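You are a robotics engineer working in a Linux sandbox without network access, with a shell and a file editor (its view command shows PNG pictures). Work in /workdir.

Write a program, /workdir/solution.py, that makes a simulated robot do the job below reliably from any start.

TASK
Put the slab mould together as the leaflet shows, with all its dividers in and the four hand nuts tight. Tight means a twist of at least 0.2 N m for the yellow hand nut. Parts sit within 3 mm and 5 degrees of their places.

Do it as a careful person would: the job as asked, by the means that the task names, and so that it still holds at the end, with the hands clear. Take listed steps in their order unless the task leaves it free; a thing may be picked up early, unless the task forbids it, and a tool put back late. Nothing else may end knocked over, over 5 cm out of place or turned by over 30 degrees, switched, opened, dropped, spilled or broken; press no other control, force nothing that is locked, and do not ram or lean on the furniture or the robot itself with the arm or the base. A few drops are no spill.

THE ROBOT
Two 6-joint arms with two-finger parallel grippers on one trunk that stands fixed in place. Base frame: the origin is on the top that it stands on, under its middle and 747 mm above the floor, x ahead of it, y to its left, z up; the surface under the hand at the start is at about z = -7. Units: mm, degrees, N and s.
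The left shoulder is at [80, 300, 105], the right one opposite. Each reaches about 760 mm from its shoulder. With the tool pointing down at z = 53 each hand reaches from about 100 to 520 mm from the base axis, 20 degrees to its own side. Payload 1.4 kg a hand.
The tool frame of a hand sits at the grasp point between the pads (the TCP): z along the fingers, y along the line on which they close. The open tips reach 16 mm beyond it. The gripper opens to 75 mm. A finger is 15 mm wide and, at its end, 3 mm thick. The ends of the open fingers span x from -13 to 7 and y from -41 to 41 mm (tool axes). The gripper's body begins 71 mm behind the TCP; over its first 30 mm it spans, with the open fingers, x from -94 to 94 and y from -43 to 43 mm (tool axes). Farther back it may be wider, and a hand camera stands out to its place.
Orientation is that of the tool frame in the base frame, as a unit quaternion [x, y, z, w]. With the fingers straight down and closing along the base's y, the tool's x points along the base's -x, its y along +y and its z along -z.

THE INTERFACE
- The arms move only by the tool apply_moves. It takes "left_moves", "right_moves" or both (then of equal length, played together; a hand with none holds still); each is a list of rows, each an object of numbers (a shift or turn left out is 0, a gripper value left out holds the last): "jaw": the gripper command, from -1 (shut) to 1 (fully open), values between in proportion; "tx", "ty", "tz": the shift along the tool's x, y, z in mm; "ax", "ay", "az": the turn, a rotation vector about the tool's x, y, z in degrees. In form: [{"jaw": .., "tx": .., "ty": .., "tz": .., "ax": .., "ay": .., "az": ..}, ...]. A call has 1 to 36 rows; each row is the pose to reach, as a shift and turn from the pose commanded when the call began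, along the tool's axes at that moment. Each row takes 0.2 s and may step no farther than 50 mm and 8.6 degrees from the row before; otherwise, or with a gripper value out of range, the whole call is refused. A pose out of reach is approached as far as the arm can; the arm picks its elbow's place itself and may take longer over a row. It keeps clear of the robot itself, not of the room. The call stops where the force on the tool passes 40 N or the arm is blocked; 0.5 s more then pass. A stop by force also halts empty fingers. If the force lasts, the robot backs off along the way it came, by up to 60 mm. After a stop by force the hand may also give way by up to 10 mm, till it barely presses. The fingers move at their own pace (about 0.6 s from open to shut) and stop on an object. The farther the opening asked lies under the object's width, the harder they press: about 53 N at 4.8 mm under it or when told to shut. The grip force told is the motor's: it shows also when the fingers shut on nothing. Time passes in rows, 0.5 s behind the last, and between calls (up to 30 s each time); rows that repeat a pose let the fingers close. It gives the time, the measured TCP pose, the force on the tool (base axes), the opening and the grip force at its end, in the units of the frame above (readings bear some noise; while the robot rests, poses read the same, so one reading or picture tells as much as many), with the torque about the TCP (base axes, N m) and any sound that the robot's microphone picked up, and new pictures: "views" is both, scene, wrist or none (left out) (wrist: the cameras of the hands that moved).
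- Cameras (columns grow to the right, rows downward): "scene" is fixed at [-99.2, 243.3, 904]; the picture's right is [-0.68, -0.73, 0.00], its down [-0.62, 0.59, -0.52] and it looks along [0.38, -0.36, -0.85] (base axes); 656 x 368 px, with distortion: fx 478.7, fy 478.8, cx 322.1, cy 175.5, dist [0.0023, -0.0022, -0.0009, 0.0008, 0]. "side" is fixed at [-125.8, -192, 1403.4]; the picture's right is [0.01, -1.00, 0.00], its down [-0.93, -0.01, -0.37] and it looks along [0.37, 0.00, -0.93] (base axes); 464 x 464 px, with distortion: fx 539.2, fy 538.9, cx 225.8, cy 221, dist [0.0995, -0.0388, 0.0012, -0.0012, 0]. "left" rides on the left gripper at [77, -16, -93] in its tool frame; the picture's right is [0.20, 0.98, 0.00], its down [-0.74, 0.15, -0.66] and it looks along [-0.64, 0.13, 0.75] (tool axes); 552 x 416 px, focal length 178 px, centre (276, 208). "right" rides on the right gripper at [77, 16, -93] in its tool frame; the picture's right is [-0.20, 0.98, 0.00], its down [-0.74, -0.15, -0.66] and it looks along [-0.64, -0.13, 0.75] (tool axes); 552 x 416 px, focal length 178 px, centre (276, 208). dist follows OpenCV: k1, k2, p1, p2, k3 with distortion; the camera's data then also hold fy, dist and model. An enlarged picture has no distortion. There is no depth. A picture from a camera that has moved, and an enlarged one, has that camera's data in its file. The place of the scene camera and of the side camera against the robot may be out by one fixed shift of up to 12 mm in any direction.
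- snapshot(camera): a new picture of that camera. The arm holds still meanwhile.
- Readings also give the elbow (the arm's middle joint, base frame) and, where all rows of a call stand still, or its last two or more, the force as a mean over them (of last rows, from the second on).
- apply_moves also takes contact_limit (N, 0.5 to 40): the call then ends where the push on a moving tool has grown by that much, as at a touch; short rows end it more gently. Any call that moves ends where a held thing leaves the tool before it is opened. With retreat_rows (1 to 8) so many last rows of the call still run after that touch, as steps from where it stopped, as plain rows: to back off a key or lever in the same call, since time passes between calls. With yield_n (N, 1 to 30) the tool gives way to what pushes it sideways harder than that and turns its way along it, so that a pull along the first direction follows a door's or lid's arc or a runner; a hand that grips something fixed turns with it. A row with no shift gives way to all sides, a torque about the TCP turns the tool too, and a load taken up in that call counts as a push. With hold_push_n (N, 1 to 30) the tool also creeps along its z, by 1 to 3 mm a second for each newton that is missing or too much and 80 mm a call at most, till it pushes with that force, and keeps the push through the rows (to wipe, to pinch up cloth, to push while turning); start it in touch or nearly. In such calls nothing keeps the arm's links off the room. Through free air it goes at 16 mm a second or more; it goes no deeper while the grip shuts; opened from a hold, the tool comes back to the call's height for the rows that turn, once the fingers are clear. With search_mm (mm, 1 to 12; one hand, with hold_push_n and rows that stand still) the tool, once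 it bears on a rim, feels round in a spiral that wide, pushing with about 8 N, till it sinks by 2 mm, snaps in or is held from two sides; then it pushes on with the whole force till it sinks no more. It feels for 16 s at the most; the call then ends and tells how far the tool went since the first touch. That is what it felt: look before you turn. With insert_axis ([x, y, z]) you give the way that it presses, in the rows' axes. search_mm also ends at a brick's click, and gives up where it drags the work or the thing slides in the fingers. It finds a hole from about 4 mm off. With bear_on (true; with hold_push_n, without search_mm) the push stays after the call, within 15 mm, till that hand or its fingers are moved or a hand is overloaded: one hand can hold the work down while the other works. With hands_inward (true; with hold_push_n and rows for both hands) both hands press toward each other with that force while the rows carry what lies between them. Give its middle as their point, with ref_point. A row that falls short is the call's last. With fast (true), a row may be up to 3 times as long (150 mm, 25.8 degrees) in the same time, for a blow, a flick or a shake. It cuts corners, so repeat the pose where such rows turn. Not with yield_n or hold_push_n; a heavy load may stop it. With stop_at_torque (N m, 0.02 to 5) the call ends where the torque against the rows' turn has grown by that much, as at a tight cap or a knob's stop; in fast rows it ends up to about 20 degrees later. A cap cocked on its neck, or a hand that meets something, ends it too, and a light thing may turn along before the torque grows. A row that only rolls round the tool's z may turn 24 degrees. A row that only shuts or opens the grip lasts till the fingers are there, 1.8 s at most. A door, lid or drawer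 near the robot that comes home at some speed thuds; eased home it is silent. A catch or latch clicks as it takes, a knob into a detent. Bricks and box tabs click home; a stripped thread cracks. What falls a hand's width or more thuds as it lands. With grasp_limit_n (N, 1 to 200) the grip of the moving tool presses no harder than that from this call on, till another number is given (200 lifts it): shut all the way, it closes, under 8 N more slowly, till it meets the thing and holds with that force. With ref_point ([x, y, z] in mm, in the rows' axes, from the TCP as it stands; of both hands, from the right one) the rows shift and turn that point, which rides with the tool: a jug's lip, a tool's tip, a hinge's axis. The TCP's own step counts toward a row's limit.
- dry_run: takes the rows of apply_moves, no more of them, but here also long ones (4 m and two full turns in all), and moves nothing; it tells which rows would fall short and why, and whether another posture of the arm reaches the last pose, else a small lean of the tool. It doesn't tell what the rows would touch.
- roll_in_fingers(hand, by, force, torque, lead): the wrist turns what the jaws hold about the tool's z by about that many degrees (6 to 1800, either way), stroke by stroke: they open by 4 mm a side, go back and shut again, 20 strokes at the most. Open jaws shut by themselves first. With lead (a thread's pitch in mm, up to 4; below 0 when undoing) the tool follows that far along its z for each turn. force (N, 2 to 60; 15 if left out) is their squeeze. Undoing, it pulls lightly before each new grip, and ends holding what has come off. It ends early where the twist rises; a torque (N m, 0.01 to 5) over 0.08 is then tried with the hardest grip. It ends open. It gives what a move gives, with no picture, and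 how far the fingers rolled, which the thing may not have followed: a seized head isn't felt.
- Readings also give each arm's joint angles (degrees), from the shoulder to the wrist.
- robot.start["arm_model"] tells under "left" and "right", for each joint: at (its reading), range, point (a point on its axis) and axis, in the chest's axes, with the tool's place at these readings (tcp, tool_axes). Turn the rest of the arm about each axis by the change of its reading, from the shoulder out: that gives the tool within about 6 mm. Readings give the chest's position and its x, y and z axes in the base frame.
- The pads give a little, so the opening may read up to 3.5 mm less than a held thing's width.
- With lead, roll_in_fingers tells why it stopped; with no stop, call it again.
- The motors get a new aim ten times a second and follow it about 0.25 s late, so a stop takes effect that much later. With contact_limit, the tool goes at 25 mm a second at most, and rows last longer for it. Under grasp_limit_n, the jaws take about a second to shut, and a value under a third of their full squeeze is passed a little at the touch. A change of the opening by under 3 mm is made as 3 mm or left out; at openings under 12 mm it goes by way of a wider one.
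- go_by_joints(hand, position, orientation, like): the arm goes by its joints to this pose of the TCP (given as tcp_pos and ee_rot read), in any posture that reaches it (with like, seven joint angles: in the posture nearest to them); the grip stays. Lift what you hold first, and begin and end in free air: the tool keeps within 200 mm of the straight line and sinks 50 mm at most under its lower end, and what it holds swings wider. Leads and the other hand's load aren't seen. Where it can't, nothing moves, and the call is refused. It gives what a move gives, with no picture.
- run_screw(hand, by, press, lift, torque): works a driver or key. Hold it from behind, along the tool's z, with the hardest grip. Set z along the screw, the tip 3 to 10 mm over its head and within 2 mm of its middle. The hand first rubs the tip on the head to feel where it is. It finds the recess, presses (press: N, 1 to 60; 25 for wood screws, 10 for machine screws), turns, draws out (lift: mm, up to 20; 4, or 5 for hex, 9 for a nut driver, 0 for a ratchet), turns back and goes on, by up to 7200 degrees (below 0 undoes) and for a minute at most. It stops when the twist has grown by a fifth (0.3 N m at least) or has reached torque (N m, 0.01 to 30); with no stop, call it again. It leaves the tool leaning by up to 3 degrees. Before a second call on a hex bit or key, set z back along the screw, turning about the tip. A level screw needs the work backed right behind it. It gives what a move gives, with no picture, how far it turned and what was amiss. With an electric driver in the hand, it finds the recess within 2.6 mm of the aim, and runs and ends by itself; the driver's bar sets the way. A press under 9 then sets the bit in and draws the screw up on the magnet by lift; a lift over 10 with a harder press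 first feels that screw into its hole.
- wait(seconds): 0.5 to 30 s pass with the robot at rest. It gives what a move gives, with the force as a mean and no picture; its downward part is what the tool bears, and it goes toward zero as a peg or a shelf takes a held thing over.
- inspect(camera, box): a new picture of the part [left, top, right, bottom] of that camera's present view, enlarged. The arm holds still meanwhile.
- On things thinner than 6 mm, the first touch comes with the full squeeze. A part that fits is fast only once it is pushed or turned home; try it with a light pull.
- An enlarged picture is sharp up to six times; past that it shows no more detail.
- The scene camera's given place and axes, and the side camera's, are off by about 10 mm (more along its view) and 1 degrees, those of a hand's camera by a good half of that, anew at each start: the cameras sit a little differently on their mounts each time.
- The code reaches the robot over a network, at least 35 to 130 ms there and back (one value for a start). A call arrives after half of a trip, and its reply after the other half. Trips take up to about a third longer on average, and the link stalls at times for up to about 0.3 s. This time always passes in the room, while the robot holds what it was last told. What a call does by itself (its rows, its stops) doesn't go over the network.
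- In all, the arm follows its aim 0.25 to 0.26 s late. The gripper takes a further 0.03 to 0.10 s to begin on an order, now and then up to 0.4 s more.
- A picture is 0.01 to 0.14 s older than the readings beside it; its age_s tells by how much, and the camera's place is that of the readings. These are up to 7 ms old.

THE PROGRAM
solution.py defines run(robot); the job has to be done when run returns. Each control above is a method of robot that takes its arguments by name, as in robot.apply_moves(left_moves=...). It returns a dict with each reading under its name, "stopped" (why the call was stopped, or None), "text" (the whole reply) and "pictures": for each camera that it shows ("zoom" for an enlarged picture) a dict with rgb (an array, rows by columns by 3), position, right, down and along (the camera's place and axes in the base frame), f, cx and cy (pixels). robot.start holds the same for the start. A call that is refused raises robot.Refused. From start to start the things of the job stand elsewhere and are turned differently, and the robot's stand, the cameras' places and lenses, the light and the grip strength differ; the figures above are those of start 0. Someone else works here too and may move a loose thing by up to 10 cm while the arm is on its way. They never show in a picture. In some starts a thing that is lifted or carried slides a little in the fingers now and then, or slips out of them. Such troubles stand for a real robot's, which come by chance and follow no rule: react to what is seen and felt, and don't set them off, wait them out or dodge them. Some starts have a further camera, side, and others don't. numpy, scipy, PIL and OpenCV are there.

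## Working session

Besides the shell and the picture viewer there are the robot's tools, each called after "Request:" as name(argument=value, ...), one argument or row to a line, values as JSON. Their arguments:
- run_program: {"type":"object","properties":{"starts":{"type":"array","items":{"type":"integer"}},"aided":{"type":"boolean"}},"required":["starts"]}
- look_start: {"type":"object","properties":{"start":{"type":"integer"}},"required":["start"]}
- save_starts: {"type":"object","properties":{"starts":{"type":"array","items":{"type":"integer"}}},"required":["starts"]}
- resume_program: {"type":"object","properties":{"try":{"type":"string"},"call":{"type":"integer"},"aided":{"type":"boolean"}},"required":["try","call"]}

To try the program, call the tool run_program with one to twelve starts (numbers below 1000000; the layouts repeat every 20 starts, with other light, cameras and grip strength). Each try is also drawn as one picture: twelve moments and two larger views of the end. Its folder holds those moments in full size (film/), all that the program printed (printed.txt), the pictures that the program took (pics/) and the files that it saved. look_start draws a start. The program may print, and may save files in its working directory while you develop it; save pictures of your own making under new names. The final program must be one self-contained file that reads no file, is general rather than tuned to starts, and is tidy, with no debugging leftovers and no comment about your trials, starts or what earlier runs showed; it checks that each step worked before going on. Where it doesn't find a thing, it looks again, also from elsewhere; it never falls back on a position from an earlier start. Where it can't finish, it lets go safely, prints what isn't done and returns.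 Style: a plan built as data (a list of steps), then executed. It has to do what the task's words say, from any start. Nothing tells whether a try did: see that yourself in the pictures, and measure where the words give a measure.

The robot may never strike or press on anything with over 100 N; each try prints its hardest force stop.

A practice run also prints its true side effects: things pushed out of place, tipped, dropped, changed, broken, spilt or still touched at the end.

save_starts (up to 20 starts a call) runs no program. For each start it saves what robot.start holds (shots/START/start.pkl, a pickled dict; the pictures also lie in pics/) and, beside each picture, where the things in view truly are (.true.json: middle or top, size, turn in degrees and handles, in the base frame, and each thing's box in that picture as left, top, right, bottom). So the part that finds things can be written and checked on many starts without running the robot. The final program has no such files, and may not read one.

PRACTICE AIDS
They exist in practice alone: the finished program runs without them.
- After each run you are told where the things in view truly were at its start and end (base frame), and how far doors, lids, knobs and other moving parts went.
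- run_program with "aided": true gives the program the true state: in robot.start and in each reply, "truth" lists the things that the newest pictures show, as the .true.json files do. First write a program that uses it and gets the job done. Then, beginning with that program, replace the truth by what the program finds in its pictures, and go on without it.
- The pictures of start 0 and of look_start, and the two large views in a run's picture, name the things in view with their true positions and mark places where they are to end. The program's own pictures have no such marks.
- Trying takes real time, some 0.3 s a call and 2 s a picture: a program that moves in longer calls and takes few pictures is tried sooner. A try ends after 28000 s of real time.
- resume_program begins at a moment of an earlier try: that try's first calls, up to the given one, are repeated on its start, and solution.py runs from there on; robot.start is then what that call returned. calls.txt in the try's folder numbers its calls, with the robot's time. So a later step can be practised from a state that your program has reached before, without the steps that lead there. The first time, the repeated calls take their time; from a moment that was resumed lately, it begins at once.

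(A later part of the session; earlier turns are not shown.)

```bash
cd /workdir && cat src/a_head.py src/b_shapes.py src/k_run.py src/j_nuts.py
```

```text
"""Put the slab mould together: walls, dividers, clamp bars and hand nuts, in the leaflet's order."""
import contextlib
import copy
import functools
import itertools
from collections import Counter, namedtuple

import cv2
import numpy as np
from scipy import ndimage
from scipy.spatial.transform import Rotation

inv = np.linalg.inv
norm = np.linalg.norm


class Trouble(Exception):
    """A step did not work out; the plan may try it again."""


class Slipped(Trouble):
    """The fingers have lost their hold."""


# ---------------------------------------------------------------- rigid motions (mm, degrees)

HERE = np.eye(4)


def rot(vector):
    return cv2.Rodrigues(np.radians(np.asarray(vector, float)))[0]


def rotvec(R):
    return Rotation.from_matrix(R[:3, :3]).as_rotvec(degrees=True)


def pose(R=None, p=(0, 0, 0)):
    T = np.eye(4)
    if R is not None:
        T[:3, :3] = R
    T[:3, 3] = p
    return T


def shift(x=0.0, y=0.0, z=0.0):
    return pose(p=(x, y, z))


def turn(x=0.0, y=0.0, z=0.0):
    return pose(rot((x, y, z)))


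def twist(d):
    return pose(rot(d[3:6]), d[:3])


def untwist(T):
    return np.r_[T[:3, 3], rotvec(T)]


def apply(T, points):
    return np.asarray(points, float) @ T[:3, :3].T + T[:3, 3]


def adjoint(T):
    """Carries a small twist from frame T into the frame in which T is given."""
    A = np.zeros((6, 6))
    A[:3, :3] = A[3:, 3:] = T[:3, :3]
    A[:3, 3:] = np.radians(np.cross(T[:3, 3], T[:3, :3].T).T)
    return A


def spread(*sigmas):
    return np.diag(np.square(np.asarray(sigmas, float)))


def carried(T, cov):
    A = adjoint(T)
    return A @ cov @ A.T


def yaw_of(T):
    return np.degrees(np.arctan2(T[1, 0], T[0, 0]))


def wrap(angle, period=360.0):
    return (angle + period / 2) % period - period / 2


# ---------------------------------------------------------------- the parts

class Shape:
    """A union of boxes, with sample points along its convex edges.

    Each sample has a point, a tangent and the normals of the two faces that meet there.
    A shape without a material only hides things and stands in the way.
    """

    def __init__(self, material, boxes, holes=(), step=4.0):
        self.material = material
        self.boxes = np.sort(np.array(boxes, float), axis=2)
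        self.low, self.high = self.boxes[:, :, 0].min(0), self.boxes[:, :, 1].max(0)
        samples = list(self._box_edges(step)) if material else []
        for x, y, z, radius in holes:
            for a in np.radians(np.arange(0, 360, 22.5)):
                out = np.array([np.cos(a), np.sin(a), 0])
                samples.append(((x, y, z) + radius * out, (-out[1], out[0], 0), (0, 0, 1), -out))
        self.samples = np.array(samples, float)

    def _box_edges(self, step):
        cuts = [np.unique(self.boxes[:, a].round(6)) for a in range(3)]
        cells = np.stack(np.meshgrid(*[(c[1:] + c[:-1]) / 2 for c in cuts], indexing="ij"), -1)[..., None, :]
        solid = np.pad(((cells > self.boxes[:, :, 0]) & (cells < self.boxes[:, :, 1])).all(-1).any(-1), 1)
        axes = np.eye(3)
        for a, b, c in ((0, 1, 2), (1, 2, 0), (2, 0, 1)):
            turned = solid.transpose(a, b, c)
            for i, j, k in np.ndindex(len(cuts[a]) - 1, len(cuts[b]), len(cuts[c])):
                around = turned[i + 1, j:j + 2, k:k + 2]
                if around.sum() != 1:
                    continue
                u, v = np.argwhere(around)[0]
                start, end = cuts[a][i:i + 2]
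                count = max(2, round((end - start) / step))
                for t in np.linspace(start, end, count + 2)[1:-1]:
                    point = t * axes[a] + cuts[b][j] * axes[b] + cuts[c][k] * axes[c]
                    yield point, axes[a], (1 - 2 * u) * axes[b], (1 - 2 * v) * axes[c]

    def hides(self, eye, points):
        """Which of the points lie behind this shape, seen from the eye (all in its own frame)."""
        ray = points - eye
        ray = 1 / np.where(np.abs(ray) < 1e-9, 1e-9, ray)

        def crossed(low, high, rays):
            a, b = (low - eye) * rays, (high - eye) * rays
            enter, leave = np.minimum(a, b).max(-1), np.maximum(a, b).min(-1)
            return (enter < leave) & (enter < 1) & (leave > 0)

        hit = crossed(self.low, self.high, ray)
        if len(self.boxes) > 1:
            hit[hit] = crossed(self.boxes[:, :, 0], self.boxes[:, :, 1], ray[hit, None]).any(1)
        return hit


def strip(material, length, thickness, height, cuts=(), holes=(), step=4.0):
    """A bar along x, standing on z = 0. A cut (middle, width, y span, z span) says what is left at +-middle."""
    whole = [(-thickness / 2, thickness / 2), (0, height)]
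    boxes, x = [], -length / 2
    for middle, width, *left in sorted((s * c[0], *c[1:]) for c in cuts for s in (1, -1)):
        boxes += [[(x, middle - width / 2), *whole], [(middle - width / 2, middle + width / 2), *left]]
        x = middle + width / 2
    return Shape(material, boxes + [[(x, length / 2), *whole]], holes, step)


# Heights are counted from the table; the mould's frame has x along its long walls.
PLATE_TOP, GROOVE_FLOOR, STUD_TOP, RACK_FLOOR, RACK_TOP = 20.0, 12.0, 81.0, 8.0, 24.0
WALL_TOP = GROOVE_FLOOR + 48
BAR_TOP = WALL_TOP + 12
THREAD_START = 6.0
LEAFLET_HALF, LEAFLET_SLOPE, LEAFLET_TOP = 215.0, 1.7, 270.0
STUDS = [(x, y) for x in (139, -139) for y in (86.5, -86.5)]


def plate_shape():
    top = (GROOVE_FLOOR, PLATE_TOP)
    boxes = [[(-162, 162), (-106, 106), (3, GROOVE_FLOOR)], [(-107.5, 107.5), (-78.5, 78.5), top]]
    for s in (1, -1):
        boxes += [[(s * 123.5, s * 151.5), (-78.5, 78.5), top], [(s * 151.5, s * 162), (-94.5, 94.5), top],
                  [(-162, 162), (s * 94.5, s * 106), top]]
    return Shape("wood", boxes)


def nut_shape():
    """A six-lobed knob with a lobe on its x axis."""
    shape = Shape("yellow", [[(-10.5, 10.5), (-4, 4), (0, 13)], [(-7.8, 7.8), (-10.5, 10.5), (0, 13)]], [(0, 0, 13, 3.2)])
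    a = np.radians(np.arange(0, 360, 5))
    rim = (12.7 + 1.22 * np.cos(6 * a))[:, None] * np.c_[np.cos(a), np.sin(a), 0 * a]
    along = np.roll(rim, -1, 0) - np.roll(rim, 1, 0)
    along /= norm(along, axis=1, keepdims=True)
    up = np.tile((0.0, 0.0, 1.0), (len(a), 1))
    out = np.cross(along, up)
    shape.samples = np.concatenate([shape.samples[-16:], np.stack([rim + 13 * up, along, up, out], 1),
                                    np.stack([rim + 3 * up, along, -up, out], 1)[::2]])
    shape.low, shape.high = np.array([-13.7, -12.5, 0]), np.array([13.7, 12.5, 13])
    return shape


def hand_boxes(opening, side):
    """The fingers, the gripper's body and its camera, in the tool's frame."""
    boxes = [[(-94, 12), (-46, 46), (-101, -63)], [(-78, -10), (-34, 34), (-200, -101)]]
    for s in (1, -1):
        for back, thickness, span in ((-14, 4, (2, 16)), (-24, 6, (-10, 2)), (-33, 11, (-22, -10)),
                                      (-42, 16, (-34, -22)), (-54, 22, (-48, -34)), (-80, 23, (-71, -48))):
            boxes.append([(back, 8.5), sorted((s * opening / 2, s * (opening / 2 + thickness))), span])
    return np.array(boxes + [[(68, 96), (-16 * side - 16, -16 * side + 16), (-112, -80)]], float)


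PLATE = plate_shape()
STUD_SET = Shape(None, [[(x - 3.3, x + 3.3), (y - 3.3, y + 3.3), (GROOVE_FLOOR, STUD_TOP)] for x, y in STUDS])
LONG_WALL = strip("white", 302, 15, 48, [(x, w, (-7.5, 3.5), (0, 48)) for x, w in ((22, 5), (66, 5), (115.5, 16))],
                  [(x, 0, 48, 3.8) for x in (139, -139)])
SHORT_WALL = strip("white", 164, 15, 48, [(27, 5, (-7.5, 3.5), (0, 48))], step=3)
LONG_DIVIDER = strip("teal", 222, 4, 40, [(x, 5, (-2, 2), (0, 19.5)) for x in (22, 66)], step=3)
SHORT_DIVIDER = strip("pink", 164, 4, 40, [(27, 5, (-2, 2), (20.5, 40))], step=3)
CLAMP_BAR = strip("rust", 302, 22, 12, holes=[(x, 0, 12, 3.8) for x in (139, -139)])
NUT = nut_shape()
LEAFLET = Shape("white", [[(0, 310), (-LEAFLET_HALF, LEAFLET_HALF), (-3, 0)]], step=6)

# seats: where such parts belong in the mould; entry: the height at which they begin to go in;
# levels: what they may stand on while loose; period: the turn after which they look the same;
# holds: where along them the fingers may take them; tips: how high above their foot the fingertips then are.
Kind = namedtuple("Kind", "name shape seats entry levels period holds tips")
KINDS = {kind.name: kind for kind in (
    Kind("long wall", LONG_WALL, [turn(z=a) @ shift(0, -86.5, GROOVE_FLOOR) for a in (0, 180)],
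         STUD_TOP, (0, RACK_FLOOR), 360, (0, 44, -44), 25),
    Kind("short wall", SHORT_WALL, [turn(z=a) @ shift(0, -115.5, GROOVE_FLOOR) for a in (90, -90)],
         WALL_TOP, (0, RACK_FLOOR), 360, (0, 45), 25),
    Kind("long divider", LONG_DIVIDER, [shift(0, y, PLATE_TOP) for y in (27, -27)],
         WALL_TOP, (RACK_FLOOR,), 180, (0, 44, -44), 21),
    Kind("short divider", SHORT_DIVIDER, [shift(x, 0, PLATE_TOP) @ turn(z=90) for x in (22, -22, 66, -66)],
         WALL_TOP, (RACK_FLOOR,), 180, (2, -3, -50, 50), 22),
    Kind("clamp bar", CLAMP_BAR, [shift(0, y, WALL_TOP) for y in (86.5, -86.5)],
         STUD_TOP, (0,), 180, (0, 35, -35, 70, -70), 1.5),
    Kind("hand nut", NUT, [shift(x, y, BAR_TOP) for x, y in STUDS], STUD_TOP, (0,), 60, (0,), 1.5),
)}


# ---------------------------------------------------------------- the plan

Step = namedtuple("Step", "words action arguments")
TRIES = 5


def put_in(bench, kind, count):
    """Sees to it that so many parts of this kind are in."""
    if len(kind.seats) - len(bench.free_seats(kind)) < count:
        (start_nut if kind is HAND_NUT else fit_part)(bench, kind)


def hands_clear(bench):
    for arm in bench.arms:
        bench.park(arm)


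PLAN = [
    Step("find the base plate and learn the arms' errors", Bench.learn, ()),
    Step("find the parts", Bench.survey, ()),
    *(Step(f"put in {kind.name} {n + 1}", put_in, (kind, n + 1))
      for kind in KINDS.values() for n in range(len(kind.seats))),
    *(Step(f"tighten hand nut {n + 1}", tighten_nut, (n,)) for n in (0, 3, 1, 2)),
    *(Step(f"check that hand nut {n + 1} is still tight", tighten_nut, (n,)) for n in (2, 3, 0, 1)),
    Step("take the hands away", hands_clear, ()),
]


def put_back(hold):
    """Returns a held part to where it was taken from; failing that, lowers it onto what lies beneath."""
    try:
        lift(hold)
        carry(hold, hold.part.pose)
        set_down(hold, hold.part.pose)
    except Trouble:
        if hold.gripped():
            drop = np.arange(5, hold.pose()[2, 3] + 10, 5)
            hold.arm.send([shift(z=-z) @ hold.arm.aim for z in drop], contact_limit=6)
    release(hold)


def let_go(bench):
    """Leaves both hands empty and out of the way."""
    if bench.hold and bench.hold.gripped():
        with contextlib.suppress(Trouble):
            put_back(bench.hold)
    bench.hold = None
    for arm in bench.arms:
        with contextlib.suppress(Trouble):
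            arm.back_off(CRUISE + 30)
        with contextlib.suppress(Trouble):
            bench.park(arm)


def carry_out(bench, step):
    """Does a step; after a trouble it lets go, looks the table over again and tries anew."""
    bench.tried = []
    for attempt in range(TRIES):
        try:
            if attempt and bench.ground is not None:
                bench.survey(aside=7.0 * attempt - 17)
            step.action(bench, *step.arguments)
            dump(bench, step.words)
            return True
        except Trouble as trouble:
            print(f"{step.words}: {trouble}")
            note("! TROUBLE", bench.link.readings["time"], trouble)
            let_go(bench)
    return False


def run(robot):
    bench = Bench(robot)
    for done, step in enumerate(PLAN):
        if not carry_out(bench, step):
            print("Not done: " + "; ".join(left.words for left in PLAN[done:]) + ".")
            return
    print("The slab mould is together and its four hand nuts are tight.")


# ---------------------------------------------------------------- the hand nuts

HAND_NUT = KINDS["hand nut"]
RUNNING_GRIP, SNUG_TWIST, FINAL_TWIST = 15, 0.15, 0.38


def arc(first, last, step):
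    return np.linspace(first, last, int(abs(last - first) / step) + 2)[1:]


def start_nut(bench, kind):
    """Puts one more nut on its stud and gives it a first turn."""
    hold, hop = fetch(bench, kind)
    arm, seat = hop.arm, inv(bench.plate) @ hop.goal
    mouth = kind.entry - seat[2, 3]
    hold.sight()
    for sway in (0.3, 0.8, 1.2, 1.8):
        arm.settle(hold.tool_for(hold.plate @ seat, mouth + 4), 0.8, 2)
        hold.sight()
        note("lined up", hold.ends(seat).ravel())
        feel_in(hold, hold.plate @ seat, mouth + 2, THREAD_START - 3, sway)
        note("at mouth", (hold.ends(seat) - (0, 0, mouth)).ravel(), arm.read("wrist_force"))
        x, y, z = hold.ends(seat).mean(0)
        if np.hypot(x, y) < 2.5 and z < THREAD_START + 1.7:
            break
    else:
        raise Trouble("the hand nut does not go onto its stud")
    places = hold.plate @ seat @ hinge(2, arc(0, -230, 7))
    reach = leeway(arm.joints_for(np.array([hold.tool_for(places, rise) for rise in (0, 26)]))).min(0)
    places = places[:max(1, np.argmin(np.r_[reach > 1, False]))]
    bench.hold = None  # from its first turn on, the nut belongs to the mould and must not be lifted again
    arm.send(forward(arm.side, arm.joints_for(hold.tool_for(places, z - 3.5)) + arm.trim))
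    turned = turn(z=yaw_of(inv(hold.plate @ seat) @ hold.pose()))
    note("! turned", len(places) * 7, z, (inv(places[-1]) @ hold.pose())[:3, 3], arm.twist_on(places[-1]))
    release(hold)
    confirm_seated(bench, hop, hold.part, seat @ turned @ shift(z=THREAD_START))


class Spanner:
    """A hand that turns a nut on its stud, stroke by stroke. Turns are counted about the seat's z axis."""

    def __init__(self, bench, index):
        self.bench, self.seat = bench, HAND_NUT.seats[index]
        self.place = bench.plate @ self.seat
        self.nut = inv(self.seat) @ bench.seated.pop((HAND_NUT.name, index)).pose
        self.arm, self.grasp, self.first, self.last = self.best_stroke()
        bench.tried.append(self.tool_at(self.first))

    def best_stroke(self):
        yaws = np.arange(0, 360, 5)
        places = np.array([self.place @ hinge(2, yaws, (0, 0, z)) for z in (0, 30)])
        options = []
        for arm, (grasp, cost) in itertools.product(self.bench.arms, grasps_of(HAND_NUT._replace(period=360))):
            q = arm.joints_for(places @ grasp)
            free = np.fmin(leeway(q), reach_left(q) / 4).min(0)
            for span in (180, 120, 60):
                least = ndimage.minimum_filter1d(free, span // 5 + 5, mode="wrap")
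                middle = yaws[least.argmax()]
                if least.max() > 1:
                    first, last = middle + span / 2, middle - span / 2
                    dislike = dislike_of(self.place @ turn(z=first) @ grasp, self.bench.tried)
                    options.append((cost + dislike + 6 / least.max() + 900 / span, arm, grasp, first, last))
        relief = self.bench.relief()
        for _, arm, grasp, first, last in sorted(options, key=lambda option: option[0]):
            if all(relief.admits(arm, self.place @ turn(z=yaw) @ grasp, open_for(HAND_NUT))
                   for yaw in arc(first + 20, last, 10)):
                return arm, grasp, first, last
        raise Trouble("no hand can turn a nut on this stud")

    def tool_at(self, yaw, rise=0.0):
        return self.place @ hinge(2, yaw, (0, 0, self.nut[2, 3] / 2 + rise)) @ self.grasp

    def turned(self):
        middle = (self.first + self.last) / 2
        return middle + wrap(yaw_of(inv(self.place) @ self.arm.tool() @ inv(self.grasp)) - middle)

    def look(self):
        plate, fit = sight(self.bench, self.arm, NUT, lambda mould: mould @ self.seat @ self.nut,
                           spread(0.4, 0.4, 2.5, 1, 1, 12))
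        if fit.support < 0.5:
            raise Trouble("the hand nut is not on its stud")
        self.place = plate @ self.seat
        off = inv(self.place) @ fit.pose
        self.nut = shift(z=max(off[2, 3], 0)) @ turn(z=yaw_of(off))
        note("nut", fit.support, off[:3, 3], off[:2, 2] * 57)

    def turn_to(self, yaw, step, rise=0.0, rest=0, **options):
        yaws = np.r_[arc(self.turned(), yaw, step), [yaw] * rest]
        stop = self.arm.send(forward(self.arm.side, self.arm.joints_for(self.tool_at(yaws, rise))), **options)
        if stop and "torque" not in stop:
            raise Trouble(stop)
        return stop

    def take(self, force):
        """Swings the open hand back and shuts it between the nut's lobes."""
        self.turn_to(self.first + 10 - (self.first + 10 - yaw_of(self.nut)) % 60, 18, fast=True)
        if not 21 < self.arm.grip(0, force) < 29:
            raise Slipped("the hand nut is not between the fingers")

    def let_go(self):
        self.nut = shift(z=self.nut[2, 3]) @ turn(z=self.turned())
        self.arm.relax()
        self.arm.grip(open_for(HAND_NUT))

    def run_down(self):
        """One light stroke. Tells whether the nut began to bear."""
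        self.take(RUNNING_GRIP)
        push = 2.5 * (self.nut[2, 3] > THREAD_START - 1.5)
        snug = self.turn_to(self.last, 7, -push, stop_at_torque=SNUG_TWIST)
        note("stroke", self.turned() - self.first, self.arm.twist_on(self.place), self.arm.opening())
        self.let_go()
        return bool(snug)

    def draw_up(self):
        """One slow stroke with the full grip, which ends once the nut is tight. Gives the last twist."""
        self.take(200)
        twists = [0.0]
        for yaw in arc(self.turned(), self.last, 4):
            self.arm.follow(self.arm.joints_for(self.tool_at([yaw] * 3)))
            twists.append(self.arm.twist_on(self.place))
            if min(twists[-2:]) > FINAL_TWIST or twists[-1] > 1.25 * FINAL_TWIST:
                break
        note("! draw", np.array(twists[1:]), self.turned() - yaw)
        self.let_go()
        return twists[-1]

    def close_in(self):
        self.look()
        yaw = self.turned()
        self.arm.slide(self.tool_at(yaw, 27), self.tool_at(yaw))

    def tighten(self):
        arm = self.arm
        arm.jaw = open_for(HAND_NUT)
        self.bench.travel(arm, arm.joints_for(self.tool_at(self.first, 27)))
        self.close_in()
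        snug, slips = self.nut[2, 3] < 1.5, 0
        for stroke in range(1, 4500 // int(self.first - self.last)):
            try:
                if snug:
                    twist_now = self.draw_up()
                    if twist_now > FINAL_TWIST:
                        break
                    snug = twist_now > SNUG_TWIST
                else:
                    snug = self.run_down()
            except Slipped:
                note("! slipped")
                slips += 1
                if slips > 2:
                    raise
                arm.slide(shift(z=27) @ arm.relax())
                arm.grip(open_for(HAND_NUT))
                self.close_in()
            if snug or stroke % 4 == 0:
                self.look()
        else:
            raise Trouble("the hand nut does not get tight")
        arm.slide(self.tool_at(self.turned(), 27))
        self.look()
        note("! tight", self.nut[2, 3], stroke)
        if self.nut[2, 3] > SEATED_WITHIN:
            raise Trouble("the hand nut is stuck above the clamp bar")


def tighten_nut(bench, index):
    spanner = Spanner(bench, index)
    note("hop tighten nut", spanner.arm.name, untwist(spanner.grasp @ turn(y=180)), spanner.first - spanner.last)
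    try:
        spanner.tighten()
    finally:
        bench.seated[HAND_NUT.name, index] = Body(NUT, spanner.seat @ spanner.nut)
```

```bash
cd /workdir && cat src/f_detect.py src/g_plan.py
```

```text
# ---------------------------------------------------------------- finding the loose parts

TABLE = Grid(2.0)
# For each material: its hue, how far the hue may stray, and its least and greatest saturation.
COLOURS = {"wood": (36, 14, 0.25, 0.75), "white": (0, 181, 0.0, 0.2), "teal": (186, 25, 0.22, 1.0),
           "pink": (338, 24, 0.17, 1.0), "rust": (18, 10, 0.35, 1.0), "yellow": (45, 10, 0.58, 1.0),
           "glaring yellow": (52, 8, 0.38, 1.0)}


class Part:
    def __init__(self, kind, where):
        self.kind, self.shape, self.pose = kind, kind.shape, where


def coloured(rgb, material):
    hue, sat, _ = hue_sat_value(rgb)
    middle, stray, least, most = COLOURS[material]
    return (np.abs(wrap(hue - middle)) < stray) & (sat >= least) & (sat <= most)


def disc(diameter):
    cells = int(diameter / TABLE.cell) // 2 * 2 + 1
    return cv2.getStructuringElement(cv2.MORPH_ELLIPSE, (cells, cells))


def standing(T, level):
    return shift(*T[:2, 3], level) @ turn(z=yaw_of(T))


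def clear_of_hand(view):
    """For each pixel a weight that fades out toward the fingers and the picture's rim."""
    mask = np.pad(np.ones(view.size[::-1] - 2, np.uint8), 1)
    hand = view.screens[0]
    for box in hand.shape.boxes:
        pixels = view.project(apply(hand.pose, list(itertools.product(*box))))
        cv2.fillConvexPoly(mask, cv2.convexHull(np.clip(pixels, -3000, 3000).astype(np.int32)), 0)
    return np.minimum(cv2.distanceTransform(mask, cv2.DIST_L2, 3) / 12, 1)


def top_view(views, z):
    """The table as seen from above, blended from many views so that what lies at height z is sharp.

    The table itself comes out with a brightness of about 1.
    """
    total = np.zeros(TABLE.shape + (4,), np.float32)
    points = TABLE.points(z)
    for view in views:
        eye = view.pose[:3, 3]
        window = TABLE.window(eye, 2.2 * (eye[2] - z))
        pixels = view.project(points[window]).astype(np.float32)
        steepness = (eye[2] - z) / norm(points[window] - eye, axis=2)
        weight = cv2.remap(clear_of_hand(view), pixels, None, cv2.INTER_LINEAR)
        weight *= view.f * np.maximum(steepness - 0.41, 0) ** 2
        colours = view.colours(pixels)
        greys = colours[(weight > 0) & coloured(colours, "white"), 1]
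        level = np.clip(np.percentile(greys, 20), 35, 130) if len(greys) > 500 else 75
        total[window] += np.dstack([colours * (weight / level)[..., None], weight])
    return total[..., :3] / (total[..., 3:] + 1e-6)


def strip_guesses(top, shape, count):
    """Places and turns at which a bright line in the top view has the length of this shape."""
    length, width, _ = shape.high - shape.low
    light = top.max(2) * coloured(top, shape.material)
    ridge = cv2.morphologyEx(light, cv2.MORPH_TOPHAT, disc(width + (40 if width > 20 else 10)))
    crest = (light > 0.85 * cv2.dilate(light, disc(12))) & (light > 0.7 * cv2.dilate(light, np.ones((61, 61))))
    votes = np.clip((ridge / (light + 0.01) - 0.04) / 0.12, 0, 1) * crest
    xy, votes = TABLE.xy[votes > 0], votes[votes > 0]
    guesses = []
    while len(guesses) < count and len(xy) > 20:
        best = (0, None)
        for yaw in np.arange(0, 180, 1.5):
            turned = xy @ rot((0, 0, yaw))[:2, :2]
            corner = turned.min(0) - (length, 2 * width)
            index = np.round((turned - corner) / (4, 2)).astype(int)
            size = index.max(0) + (int(length / 4), int(width))
            cells = np.bincount(index @ (size[1], 1), votes, size.prod()).reshape(size).astype(np.float32)
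            across, along = int(width / 2) // 2 * 2 + 1, int(length / 4) // 2 * 2 + 1
            inside, longer = [cv2.boxFilter(cells, -1, (across, n), normalize=False) for n in (along, along + 12)]
            score = (2 * inside - longer) / (2 * across * along)
            if score.max() > best[0]:
                middle = corner + np.multiply(np.unravel_index(score.argmax(), size), (4, 2))
                best = (score.max(), turn(z=yaw) @ shift(*middle))
        if best[0] < 0.2:
            break
        guesses.append(best[1])
        rest = (np.abs(apply(inv(best[1]), np.c_[xy, 0 * votes])[:, :2]) > (length / 2, width / 2 + 5)).any(1)
        xy, votes = xy[rest], votes[rest]
    return guesses


def nut_guesses(top, count):
    yellow = coloured(top, "yellow") | coloured(top, "glaring yellow")
    share = cv2.filter2D(yellow.astype(np.float32), -1, disc(22) / disc(22).sum())
    guesses = []
    while len(guesses) < count and share.max() > 0.4:
        xy = TABLE.place(np.unravel_index(share.argmax(), TABLE.shape))
        guesses.append(shift(*xy))
        share[TABLE.window(xy, 20)] = 0
    return guesses


def resting_cov(view, T, mm, degrees):
    """Doubt about how a thing that stands level at about T appears in a view."""
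    return spread(mm, mm, 0.8, 0.3, 0.3, degrees) + carried(inv(T) @ view.pose, 3 * view.cov)


def screened(views, bodies):
    """Copies of the views in which these bodies hide what lies behind them."""
    views = [copy.copy(view) for view in views]
    for view in views:
        view.screens = view.screens + list(bodies)
    return views


def best_views(views, part, count):
    def worth(view):
        points = apply(part.pose, Edges(view, [Body(part.shape, HERE)], part.pose, stride=3).points)
        depth = apply(inv(view.pose), points)[:, 2]
        return np.sum(np.sqrt(view.f / depth) * (view.pose[2, 3] / norm(points - view.pose[:3, 3], axis=1)))

    return sorted(views, key=worth, reverse=True)[:count]


def confirm(views, kind, guess):
    """Tries a guess, each way round, against the edges in the best views. Gives its support and the part."""
    guess = standing(guess, np.mean(kind.levels))
    views = best_views(views, Part(kind, guess), 4)
    bodies = [Body(kind.shape, HERE)]
    turns, doubt = {360: ((0, 180), 1.0), 180: ((0,), 1.0), 60: ((0, 20, 40), 8.0)}[kind.period]
    rise = np.std(kind.levels)
    found = []
    for yaw in turns:
        T = guess @ turn(z=yaw)
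        fits = [fit_pose([view], bodies, T, resting_cov(view, T, 3, doubt) + spread(4, 0, rise, 0, 0, 0))
                for view in views]
        T = max(fits, key=lambda fit: fit.count).pose
        fit = fit_pose(views, bodies, standing(T, T[2, 3]), spread(2, 2, 1 + rise, 0.3, 0.3, doubt), search=0)
        alone = np.average([f.support for f in fits], weights=[f.count + 1e-3 for f in fits])
        level = min(kind.levels, key=lambda z: abs(z - fit.pose[2, 3]))
        found.append((0.7 * alone + 0.3 * fit.support, Part(kind, standing(fit.pose, level))))
    return max(found, key=lambda pair: pair[0])


def overlap(a, b):
    spine = apply(inv(b.pose) @ a.pose, np.linspace(a.shape.low * (1, 0, 0), a.shape.high * (1, 0, 0), 30))
    return (np.abs(spine[:, :2]) < b.shape.high[:2] + 1).all(1).any()


def find_parts(views, kind, allowed, others):
    """The parts of this kind that show in the views within the allowed cells, the surest first."""
    allowed = allowed.astype(np.uint8)
    for other in others:
        TABLE.paint(allowed, apply(other.pose, corners(other.shape, 4)), 0)
    top = top_view(views, np.mean(kind.levels) + kind.shape.high[2]) * allowed[..., None]
    count = len(kind.seats) + 2
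    guesses = nut_guesses(top, count) if kind.shape is NUT else strip_guesses(top, kind.shape, count)
    tried = sorted([confirm(screened(views, others), kind, guess) for guess in guesses], key=lambda pair: -pair[0])
    parts = []
    for support, part in tried:
        if 0.35 < support < 0.75:
            neighbours = [p for s, p in tried if s > 0.5 and not overlap(part, p)]
            support, part = confirm(screened(views, [*others, *neighbours]), kind, part.pose)
        if support > (0.58 if kind.shape.high[1] < 3 else 0.66) and not any(overlap(part, p) for p in parts):
            parts.append(part)
    return parts


def mould_guesses(views, bodies, before):
    """The mould's earlier pose, and then poses round it at which the tops of its parts lie on their colours."""
    yield before
    span = np.arange(-180, 181, 6)
    x, y, yaw = np.reshape(np.meshgrid(span, span, np.arange(-36, 37, 3)), (3, -1))
    poses = before @ hinge(2, yaw, np.c_[x, y, 0 * x])
    score = np.zeros(len(poses))
    for shape in {body.shape for body in bodies} & {PLATE, LONG_WALL, SHORT_WALL, LONG_DIVIDER, CLAMP_BAR}:
        rim = shape.samples[np.isclose(shape.samples[:, 0, 2], shape.high[2])][::8]
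        inner = rim[:, 0] - min(shape.high[1], 5) * (rim[:, 2] + rim[:, 3]) * (1, 1, 0)
        points = np.concatenate([apply(body.pose, inner) for body in bodies if body.shape is shape])
        top = top_view(views, points[0, 2])
        shown = coloured(top, shape.material) & (top.max(2) > (1.5 if shape.material == "white" else 0.9))
        shown = cv2.GaussianBlur(shown.astype(np.float32), (0, 0), 1.5)
        score += np.mean([TABLE.at(shown, poses @ np.r_[point, 1]) for point in points], 0)
    for _ in range(4):
        best = score.argmax()
        yield poses[best]
        score[(np.hypot(x - x[best], y - y[best]) < 13) & (np.abs(yaw - yaw[best]) < 5)] = 0


def find_leaflet(views, top, plate):
    """The middle of the line on which the leaflet's stand meets the table behind the plate; x points into it."""
    light = top.max(2)[::2, ::2]
    pale = np.where(light > 1.5, 1, -1.0 * (light > 0.1)).astype(np.float32)
    away = TABLE.xy[::2, ::2] - plate[:2, 3]
    behind = (away[..., 0] > 70) & (away[..., 0] < 300) & (np.abs(away[..., 1]) < 300)
    span = np.arange(-70, 71) * 2 * TABLE.cell
    patch = np.stack(np.meshgrid(span, span, [0], indexing="ij"), -1)[:, :, 0]
    found = []
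    for askew in np.arange(-24, 25, 1.5):
        yaw = wrap(yaw_of(plate) - 90, 180) + askew
        x, y, _ = np.moveaxis(apply(turn(z=-yaw), patch), -1, 0)
        board = (x >= 0) & (x < 70) & (np.abs(y) < LEAFLET_HALF)
        rim = (x > -16) & (x < 30) & (np.abs(y) < LEAFLET_HALF + 30)
        pattern = np.where(board, 1.0, -1.0 * rim).astype(np.float32)
        match = cv2.filter2D(pale, -1, pattern, borderType=cv2.BORDER_CONSTANT) * behind
        found.append((match.max() * (1 - 0.02 * min(abs(askew), 6)), yaw, np.unravel_index(match.argmax(), match.shape)))
    _, yaw, index = max(found)
    guess = shift(*TABLE.place(2 * np.array(index))) @ turn(z=yaw)
    board = Body(LEAFLET, shift(z=3) @ turn(y=-np.degrees(np.arctan(LEAFLET_SLOPE))))
    views = screened(best_views(views, Body(LEAFLET, guess @ board.pose), 3), [])
    for view in views:
        view.rgb = cv2.morphologyEx(view.rgb, cv2.MORPH_CLOSE, np.ones((5, 5)))
    fit = max((fit_pose(views, [board], guess @ shift(x) @ turn(z=yaw), spread(15, 12, 1, 0.3, 0.5, 4), len(views))
               for x in (0, -50) for yaw in (0, -12, 12)), key=lambda fit: fit.count)
    return standing(fit.pose, 0) if fit.support > 0.5 else guess


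def beyond_far_edge(bare):
    """The cells behind the table, where the room's wall stands."""
    table = cv2.morphologyEx(bare, cv2.MORPH_OPEN, disc(14))
    ends = np.c_[(table * TABLE.xy[..., 0]).max(0), TABLE.xy[0, :, 1]]
    found = []
    for slope in np.arange(-0.2, 0.2, 0.004):
        reach = ends[ends[:, 0] > 500] @ (1, slope)
        found += [((np.abs(reach - x) < 5).sum(), x, slope) for x in reach[::8]]
    votes, x, slope = max(found, default=(0, 0, 0))
    return (TABLE.xy @ (1, slope) > x + 6) & (votes > 100)


def find_racks(top, plate, parts):
    """The cells taken up by the wooden racks."""
    wood = (coloured(top, "wood") & (top.max(2) > 0.9)).astype(np.uint8)
    TABLE.paint(wood, apply(plate, corners(PLATE, 8)), 0)
    for part in parts:
        if part.pose[2, 3] == 0:
            TABLE.paint(wood, apply(part.pose, corners(part.shape, 8)), 0)
    wood = cv2.morphologyEx(wood, cv2.MORPH_OPEN, disc(6))
    for part in parts:
        if part.pose[2, 3] == RACK_FLOOR and part.shape is not LONG_WALL:
            TABLE.paint(wood, apply(part.pose, list(itertools.product((-70, 70), (-20, 20), [0]))), 1)
    labels, count = ndimage.label(cv2.morphologyEx(wood, cv2.MORPH_CLOSE, disc(60)))
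    racks = np.zeros(TABLE.shape, np.uint8)
    for label in range(1, count + 1):
        if (labels == label).sum() > 1000:
            TABLE.paint(racks, cv2.boxPoints(cv2.minAreaRect(TABLE.xy[labels == label].astype(np.float32))), 1)
    for part in parts:
        if part.pose[2, 3] == RACK_FLOOR:
            TABLE.paint(racks, apply(part.pose, list(itertools.product((-70, 70), (-22, 22), [0]))), 1)
    return racks


# ---------------------------------------------------------------- choosing grasps and ways

CRUISE = STUD_TOP + 16
# Ways from place to place: their height, how far they bulge outward, and the shares of the way at their corners.
EVEN, SQUARE = np.linspace(0, 1, 7), (0, 0, 0.25, 0.5, 0.75, 1, 1)
DETOURS = [(CRUISE, 0, EVEN), (CRUISE + 20, -50, EVEN), (CRUISE + 10, 60, EVEN), (CRUISE + 30, -110, EVEN),
           (CRUISE, 110, EVEN), (CRUISE + 10, -120, SQUARE)]
PAD_END = np.array([-1.2, 0.0, 7.0])
Hop = namedtuple("Hop", "arm grasp start goal seat")


def box_points(boxes, spacing):
    """Points all over the faces of boxes."""
    points = []
    for box in boxes:
        lines = [np.linspace(a, b, int((b - a) / spacing) + 2) for a, b in box]
        grid = np.stack(np.meshgrid(*lines, indexing="ij"), -1).reshape(-1, 3)
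        points.append(grid[((grid == box[:, 0]) | (grid == box[:, 1])).any(1)])
    return np.concatenate(points)


def hull_points(shape, spacing=7.0):
    return box_points([np.c_[shape.low, shape.high]], spacing)


@functools.lru_cache(maxsize=None)
def hand_points(opening, side):
    return box_points(hand_boxes(opening, side), 9.0)


def open_for(kind):
    return 2 * kind.shape.high[1] + 16


def hover_rise(kind):
    """From a grasp up to where the fingertips are well above the part."""
    return shift(z=kind.shape.high[2] - kind.tips + 14)


class Relief:
    """How high things stand on the table, widened by a small, a middling and a large margin."""

    def __init__(self, ground, bodies):
        tops = np.zeros_like(ground)
        blocks = [apply(b.pose, list(itertools.product(*box))) for b in bodies for box in b.shape.boxes]
        for block in sorted(blocks, key=lambda points: points[:, 2].max()):
            TABLE.paint(tops, block, block[:, 2].max())
        self.close, self.near, self.wide = [cv2.dilate(np.maximum(ground, tops), disc(d)) for d in (4, 12, 20)]

    def admits(self, arm, tool, opening):
        """Whether the hand fits in at this pose."""
        local = hand_points(round(opening), arm.side)
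        points = apply(tool, local)
        fingers = local[:, 2] > -48
        floor = np.where(fingers, TABLE.at(self.close, points) + 0.8, TABLE.at(self.near, points) + 5)
        return (points[:, 2] > floor).all()

    def clearing(self, shape, T):
        """The height at which a part lifted straight up from T is clear of what stands round it."""
        return max(TABLE.at(self.wide, apply(T, hull_points(shape))).max(), T[2, 3]) + 12


def keeps_clear(gaps, allowance, near_ends=True):
    """Whether the gaps along a way stay above zero or else, near its ends, hardly smaller than they are there."""
    return (gaps >= np.where(near_ends, np.minimum(gaps[[0, -1]] - allowance, 0), 0).min(-1)).all()


def route(arm, start, goal, relief, opening, load=None):
    """Postures that lead over everything from one posture to another, or None. The load is in the tool's frame."""
    points = hand_points(round(opening), arm.side)
    points = points if load is None else np.r_[points, load]
    axis = apply(arm.root(arm.errors), arm_root(arm.side))
    ends = []
    for T in arm.tool(np.array([start, goal])):
        x, y, z = apply(T, -HAND) - axis
        heading = np.degrees(np.arctan2(y, x))
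        yaw, lean, pitch = Rotation.from_matrix(T[:3, :3]).as_euler("ZXY", degrees=True)
        ends.append([heading, np.hypot(x, y), z, wrap(yaw - heading), wrap(180 - pitch), lean])
    out, up = np.array(list(itertools.product(range(-250, 130, 10), range(-90, 1, 6)))).T
    for height, bulge, shares in DETOURS:
        vias = []
        for share, aside in zip(shares, bulge * np.array([0, 0.8, 1, 1, 1, 0.8, 0])):
            heading, radius, z, yaw, tilt, lean = np.array(ends).T @ (1 - share, share)
            outward = rot((0, 0, heading))[:, 0]
            T = tool_pose(axis + radius * outward + (0, 0, z), heading + yaw, tilt, lean) @ shift(*HAND)
            rise = max(height - apply(T, points)[:, 2].min(), 0)
            near = np.repeat(T[None], len(out), 0)
            near[:, :3, 3] += (out + aside)[:, None] * outward
            near[:, 2, 3] += rise + up
            q = arm.joints_for(near)
            free = leeway(q)
            vias.append(q[np.argmin(np.abs(out) + 3 * np.abs(up) + 1e4 * (free < 0.5) + 30 * (free < 3))])
        if (leeway(np.array(vias)) < 0.5).any():
            continue
        way = np.array([start, *arm.steps([start, *vias, goal], 12, 4)])
        tools = arm.tool(way)
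        moved = np.array([apply(T, points) for T in tools])
        near_ends = norm(tools[:, None, :2, 3] - tools[[0, -1], :2, 3], axis=2) < 40
        over = [(moved[..., 2] - TABLE.at(heights, moved)).min(1) - 8 for heights in (relief.wide, relief.close)]
        gaps = [room_to_robot(way) - 10]
        if load is not None:
            gaps.append(room_to_robot(way, np.c_[load * (1, arm.side, 1), np.zeros(len(load))]))
        if all(keeps_clear(gap, 1, near_ends) for gap in over) and all(keeps_clear(gap, 3) for gap in gaps):
            return [*vias, goal]
    return None


def grasps_of(kind):
    """The tool's poses in the part's frame, each with a cost that prefers upright grasps near the middle."""
    tip = np.array(list(itertools.product((-8, 8), [0], [16])))
    round_part = kind.shape is NUT
    for along, yaw, tilt in itertools.product(kind.holds, range(0, 360, min(kind.period, 180)),
                                              (0, 7, -10, 15, 22, 30, -20, 37) + (43,) * round_part):
        T = tool_pose((-along, 0, 0), 0, tilt) @ shift(*-PAD_END * round_part)
        lowest = min(apply(T, tip)[:, 2].min(), apply(T, hand_points(0, 1))[:, 2].min())
        cost = (abs(tilt - 4) / 14) ** 2 + abs(along - kind.holds[0]) / 40
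        yield turn(z=yaw) @ shift(z=kind.tips - lowest) @ T, cost


def skews_of(kind):
    """Leans and turns, in the part's frame, with which a part that is hard to get at may be taken all the same."""
    for lean in (0, 6, 12):
        rise = (open_for(kind) / 2 + 3) * np.sin(np.radians(lean))
        for toward in range(0, 360, min(kind.period, 180) if lean else 360):
            for yaw in (0, 20, -20) if kind.shape is NUT else (0, 8, -8):
                yield (shift(z=kind.tips + rise) @ turn(z=yaw + toward) @ turn(x=lean) @ turn(z=-toward)
                       @ shift(z=-kind.tips))


def dislike_of(tools, tried):
    """A cost for tool poses that are like those that have been tried in vain."""
    return sum(5 * np.exp(-np.square((tools - tool) * (2.5, 2.5, 2.5, 0.008)).sum((-2, -1))) for tool in tried)


class Mover:
    """Plans how parts of one kind get into their seats: by which arm and grasp, and where they are regrasped."""

    REGRASP = 8.0

    def __init__(self, arms, kind, relief, tried):
        self.kind, self.relief, self.tried = kind, relief, tried
        grasps, costs = map(np.array, zip(*grasps_of(kind)))
        self.arms, self.grasps, self.grasp_costs = arms, grasps, costs

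    def lifted(self, T):
        return shift(z=self.relief.clearing(self.kind.shape, T) - T[2, 3]) @ T

    def choice(self, index):
        return self.arms[index // len(self.grasps)], self.grasps[index % len(self.grasps)]

    def postures(self, places):
        """The joint angles for each row of places, each place in it, and each arm and grasp."""
        tools = np.array(places)[:, :, None] @ self.grasps
        return np.concatenate([arm.joints_for(tools) for arm in self.arms], 2)

    def costs(self, places):
        """For each place and each arm and grasp, the cost of handling the part there; infinite if out of reach."""
        q = self.postures([[shift(z=-4) @ T, hover_rise(self.kind) @ T, self.lifted(T)] for T in places])
        free = leeway(q).min(1)
        costs = np.tile(self.grasp_costs + dislike_of(np.array(places)[:, None] @ self.grasps, self.tried), 2)
        return np.where(free > 0.5, costs + 6 / np.maximum(free, 0.5) + 25 / reach_left(q).min(1), np.inf)

    def first_turn_costs(self, places):
        """A nut has to be given its first turn with the grasp that brings it."""
        q = self.postures([T @ hinge(2, np.arange(0, -201, -20), (0, 0, z)) for T in places for z in (3, 26)])
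        free = (leeway(q) > 1.5).reshape(len(places), 2, *q.shape[1:3]).all(1)
        return np.select([free[:, :count].all(1) for count in (11, 7, 4)], (0, 3, 7), np.inf)

    def plan(self, starts, goals, stops=()):
        """The cheapest chain of hops to one of the (pose, seat) goals, with its cost.

        It begins at the first of the starts that allows one. From any but the very first, the part is regrasped.
        """
        places = [starts[0], *(T for T, _ in goals), *stops]
        costs = np.concatenate([self.costs(places[i:i + 100]) for i in range(0, len(places), 100)])
        seats = [None, *(seat for _, seat in goals), *[None] * len(stops)]
        is_goal = np.array([seat is not None for seat in seats])
        if self.kind.shape is NUT:
            costs[is_goal] += self.first_turn_costs(np.array(places)[is_goal])
        for start in starts:
            places[0], costs[0] = start, self.costs([start])
            failures = Counter()
            for _ in range(400):
                total, chain = self.cheapest(costs, is_goal, start is starts[0])
                if not chain:
                    break
                blocked = self.first_block(places, chain, failures)
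                if blocked is None:
                    return total, [Hop(*self.choice(grasp), places[a], places[b], seats[b]) for a, grasp, b in chain]
                costs[blocked] = np.inf
        return np.inf, None

    def cheapest(self, costs, is_goal, may_go_straight):
        """The cheapest chain of (place, grasp, next place) from place 0, with up to three regrasps."""
        # to_go[n][place, grasp]: what is left to pay on putting the part there, with n regrasps allowed.
        to_go = [np.where(is_goal[:, None], costs, np.inf)]
        for _ in range(3):
            onward = (costs + to_go[-1].min(0)).min(1, keepdims=True)
            onward[0] = np.inf
            to_go.append(np.where(is_goal[:, None], costs, costs + self.REGRASP + onward))
        if not may_go_straight:
            to_go[-1][is_goal] = np.inf
        total, chain, here = (costs[0] + to_go[-1].min(0)).min(), [], 0
        while total < np.inf and not is_goal[here]:
            table = to_go.pop()
            grasp = int((costs[here] + table.min(0)).argmin())
            chain.append((here, grasp, int(table[:, grasp].argmin())))
            here = chain[-1][2]
        return total, chain

    def first_block(self, places, chain, failures):
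        """A place and grasp in the chain for which there is no room, or from which no way leads on."""
        opening = open_for(self.kind)
        for begin, index, end in chain:
            arm, grasp = self.choice(index)
            for place in (begin, end):
                if not self.relief.admits(arm, places[place] @ grasp, opening):
                    return place, index
        for begin, index, end in chain:
            arm, grasp = self.choice(index)
            a, b = [arm.joints_for(self.lifted(places[place]) @ grasp) for place in (begin, end)]
            if not route(arm, a, b, self.relief, opening - 16, apply(inv(grasp), hull_points(self.kind.shape))):
                failures[begin, index] += 1
                return end if failures[begin, index] < 8 else begin, index
        return None
```

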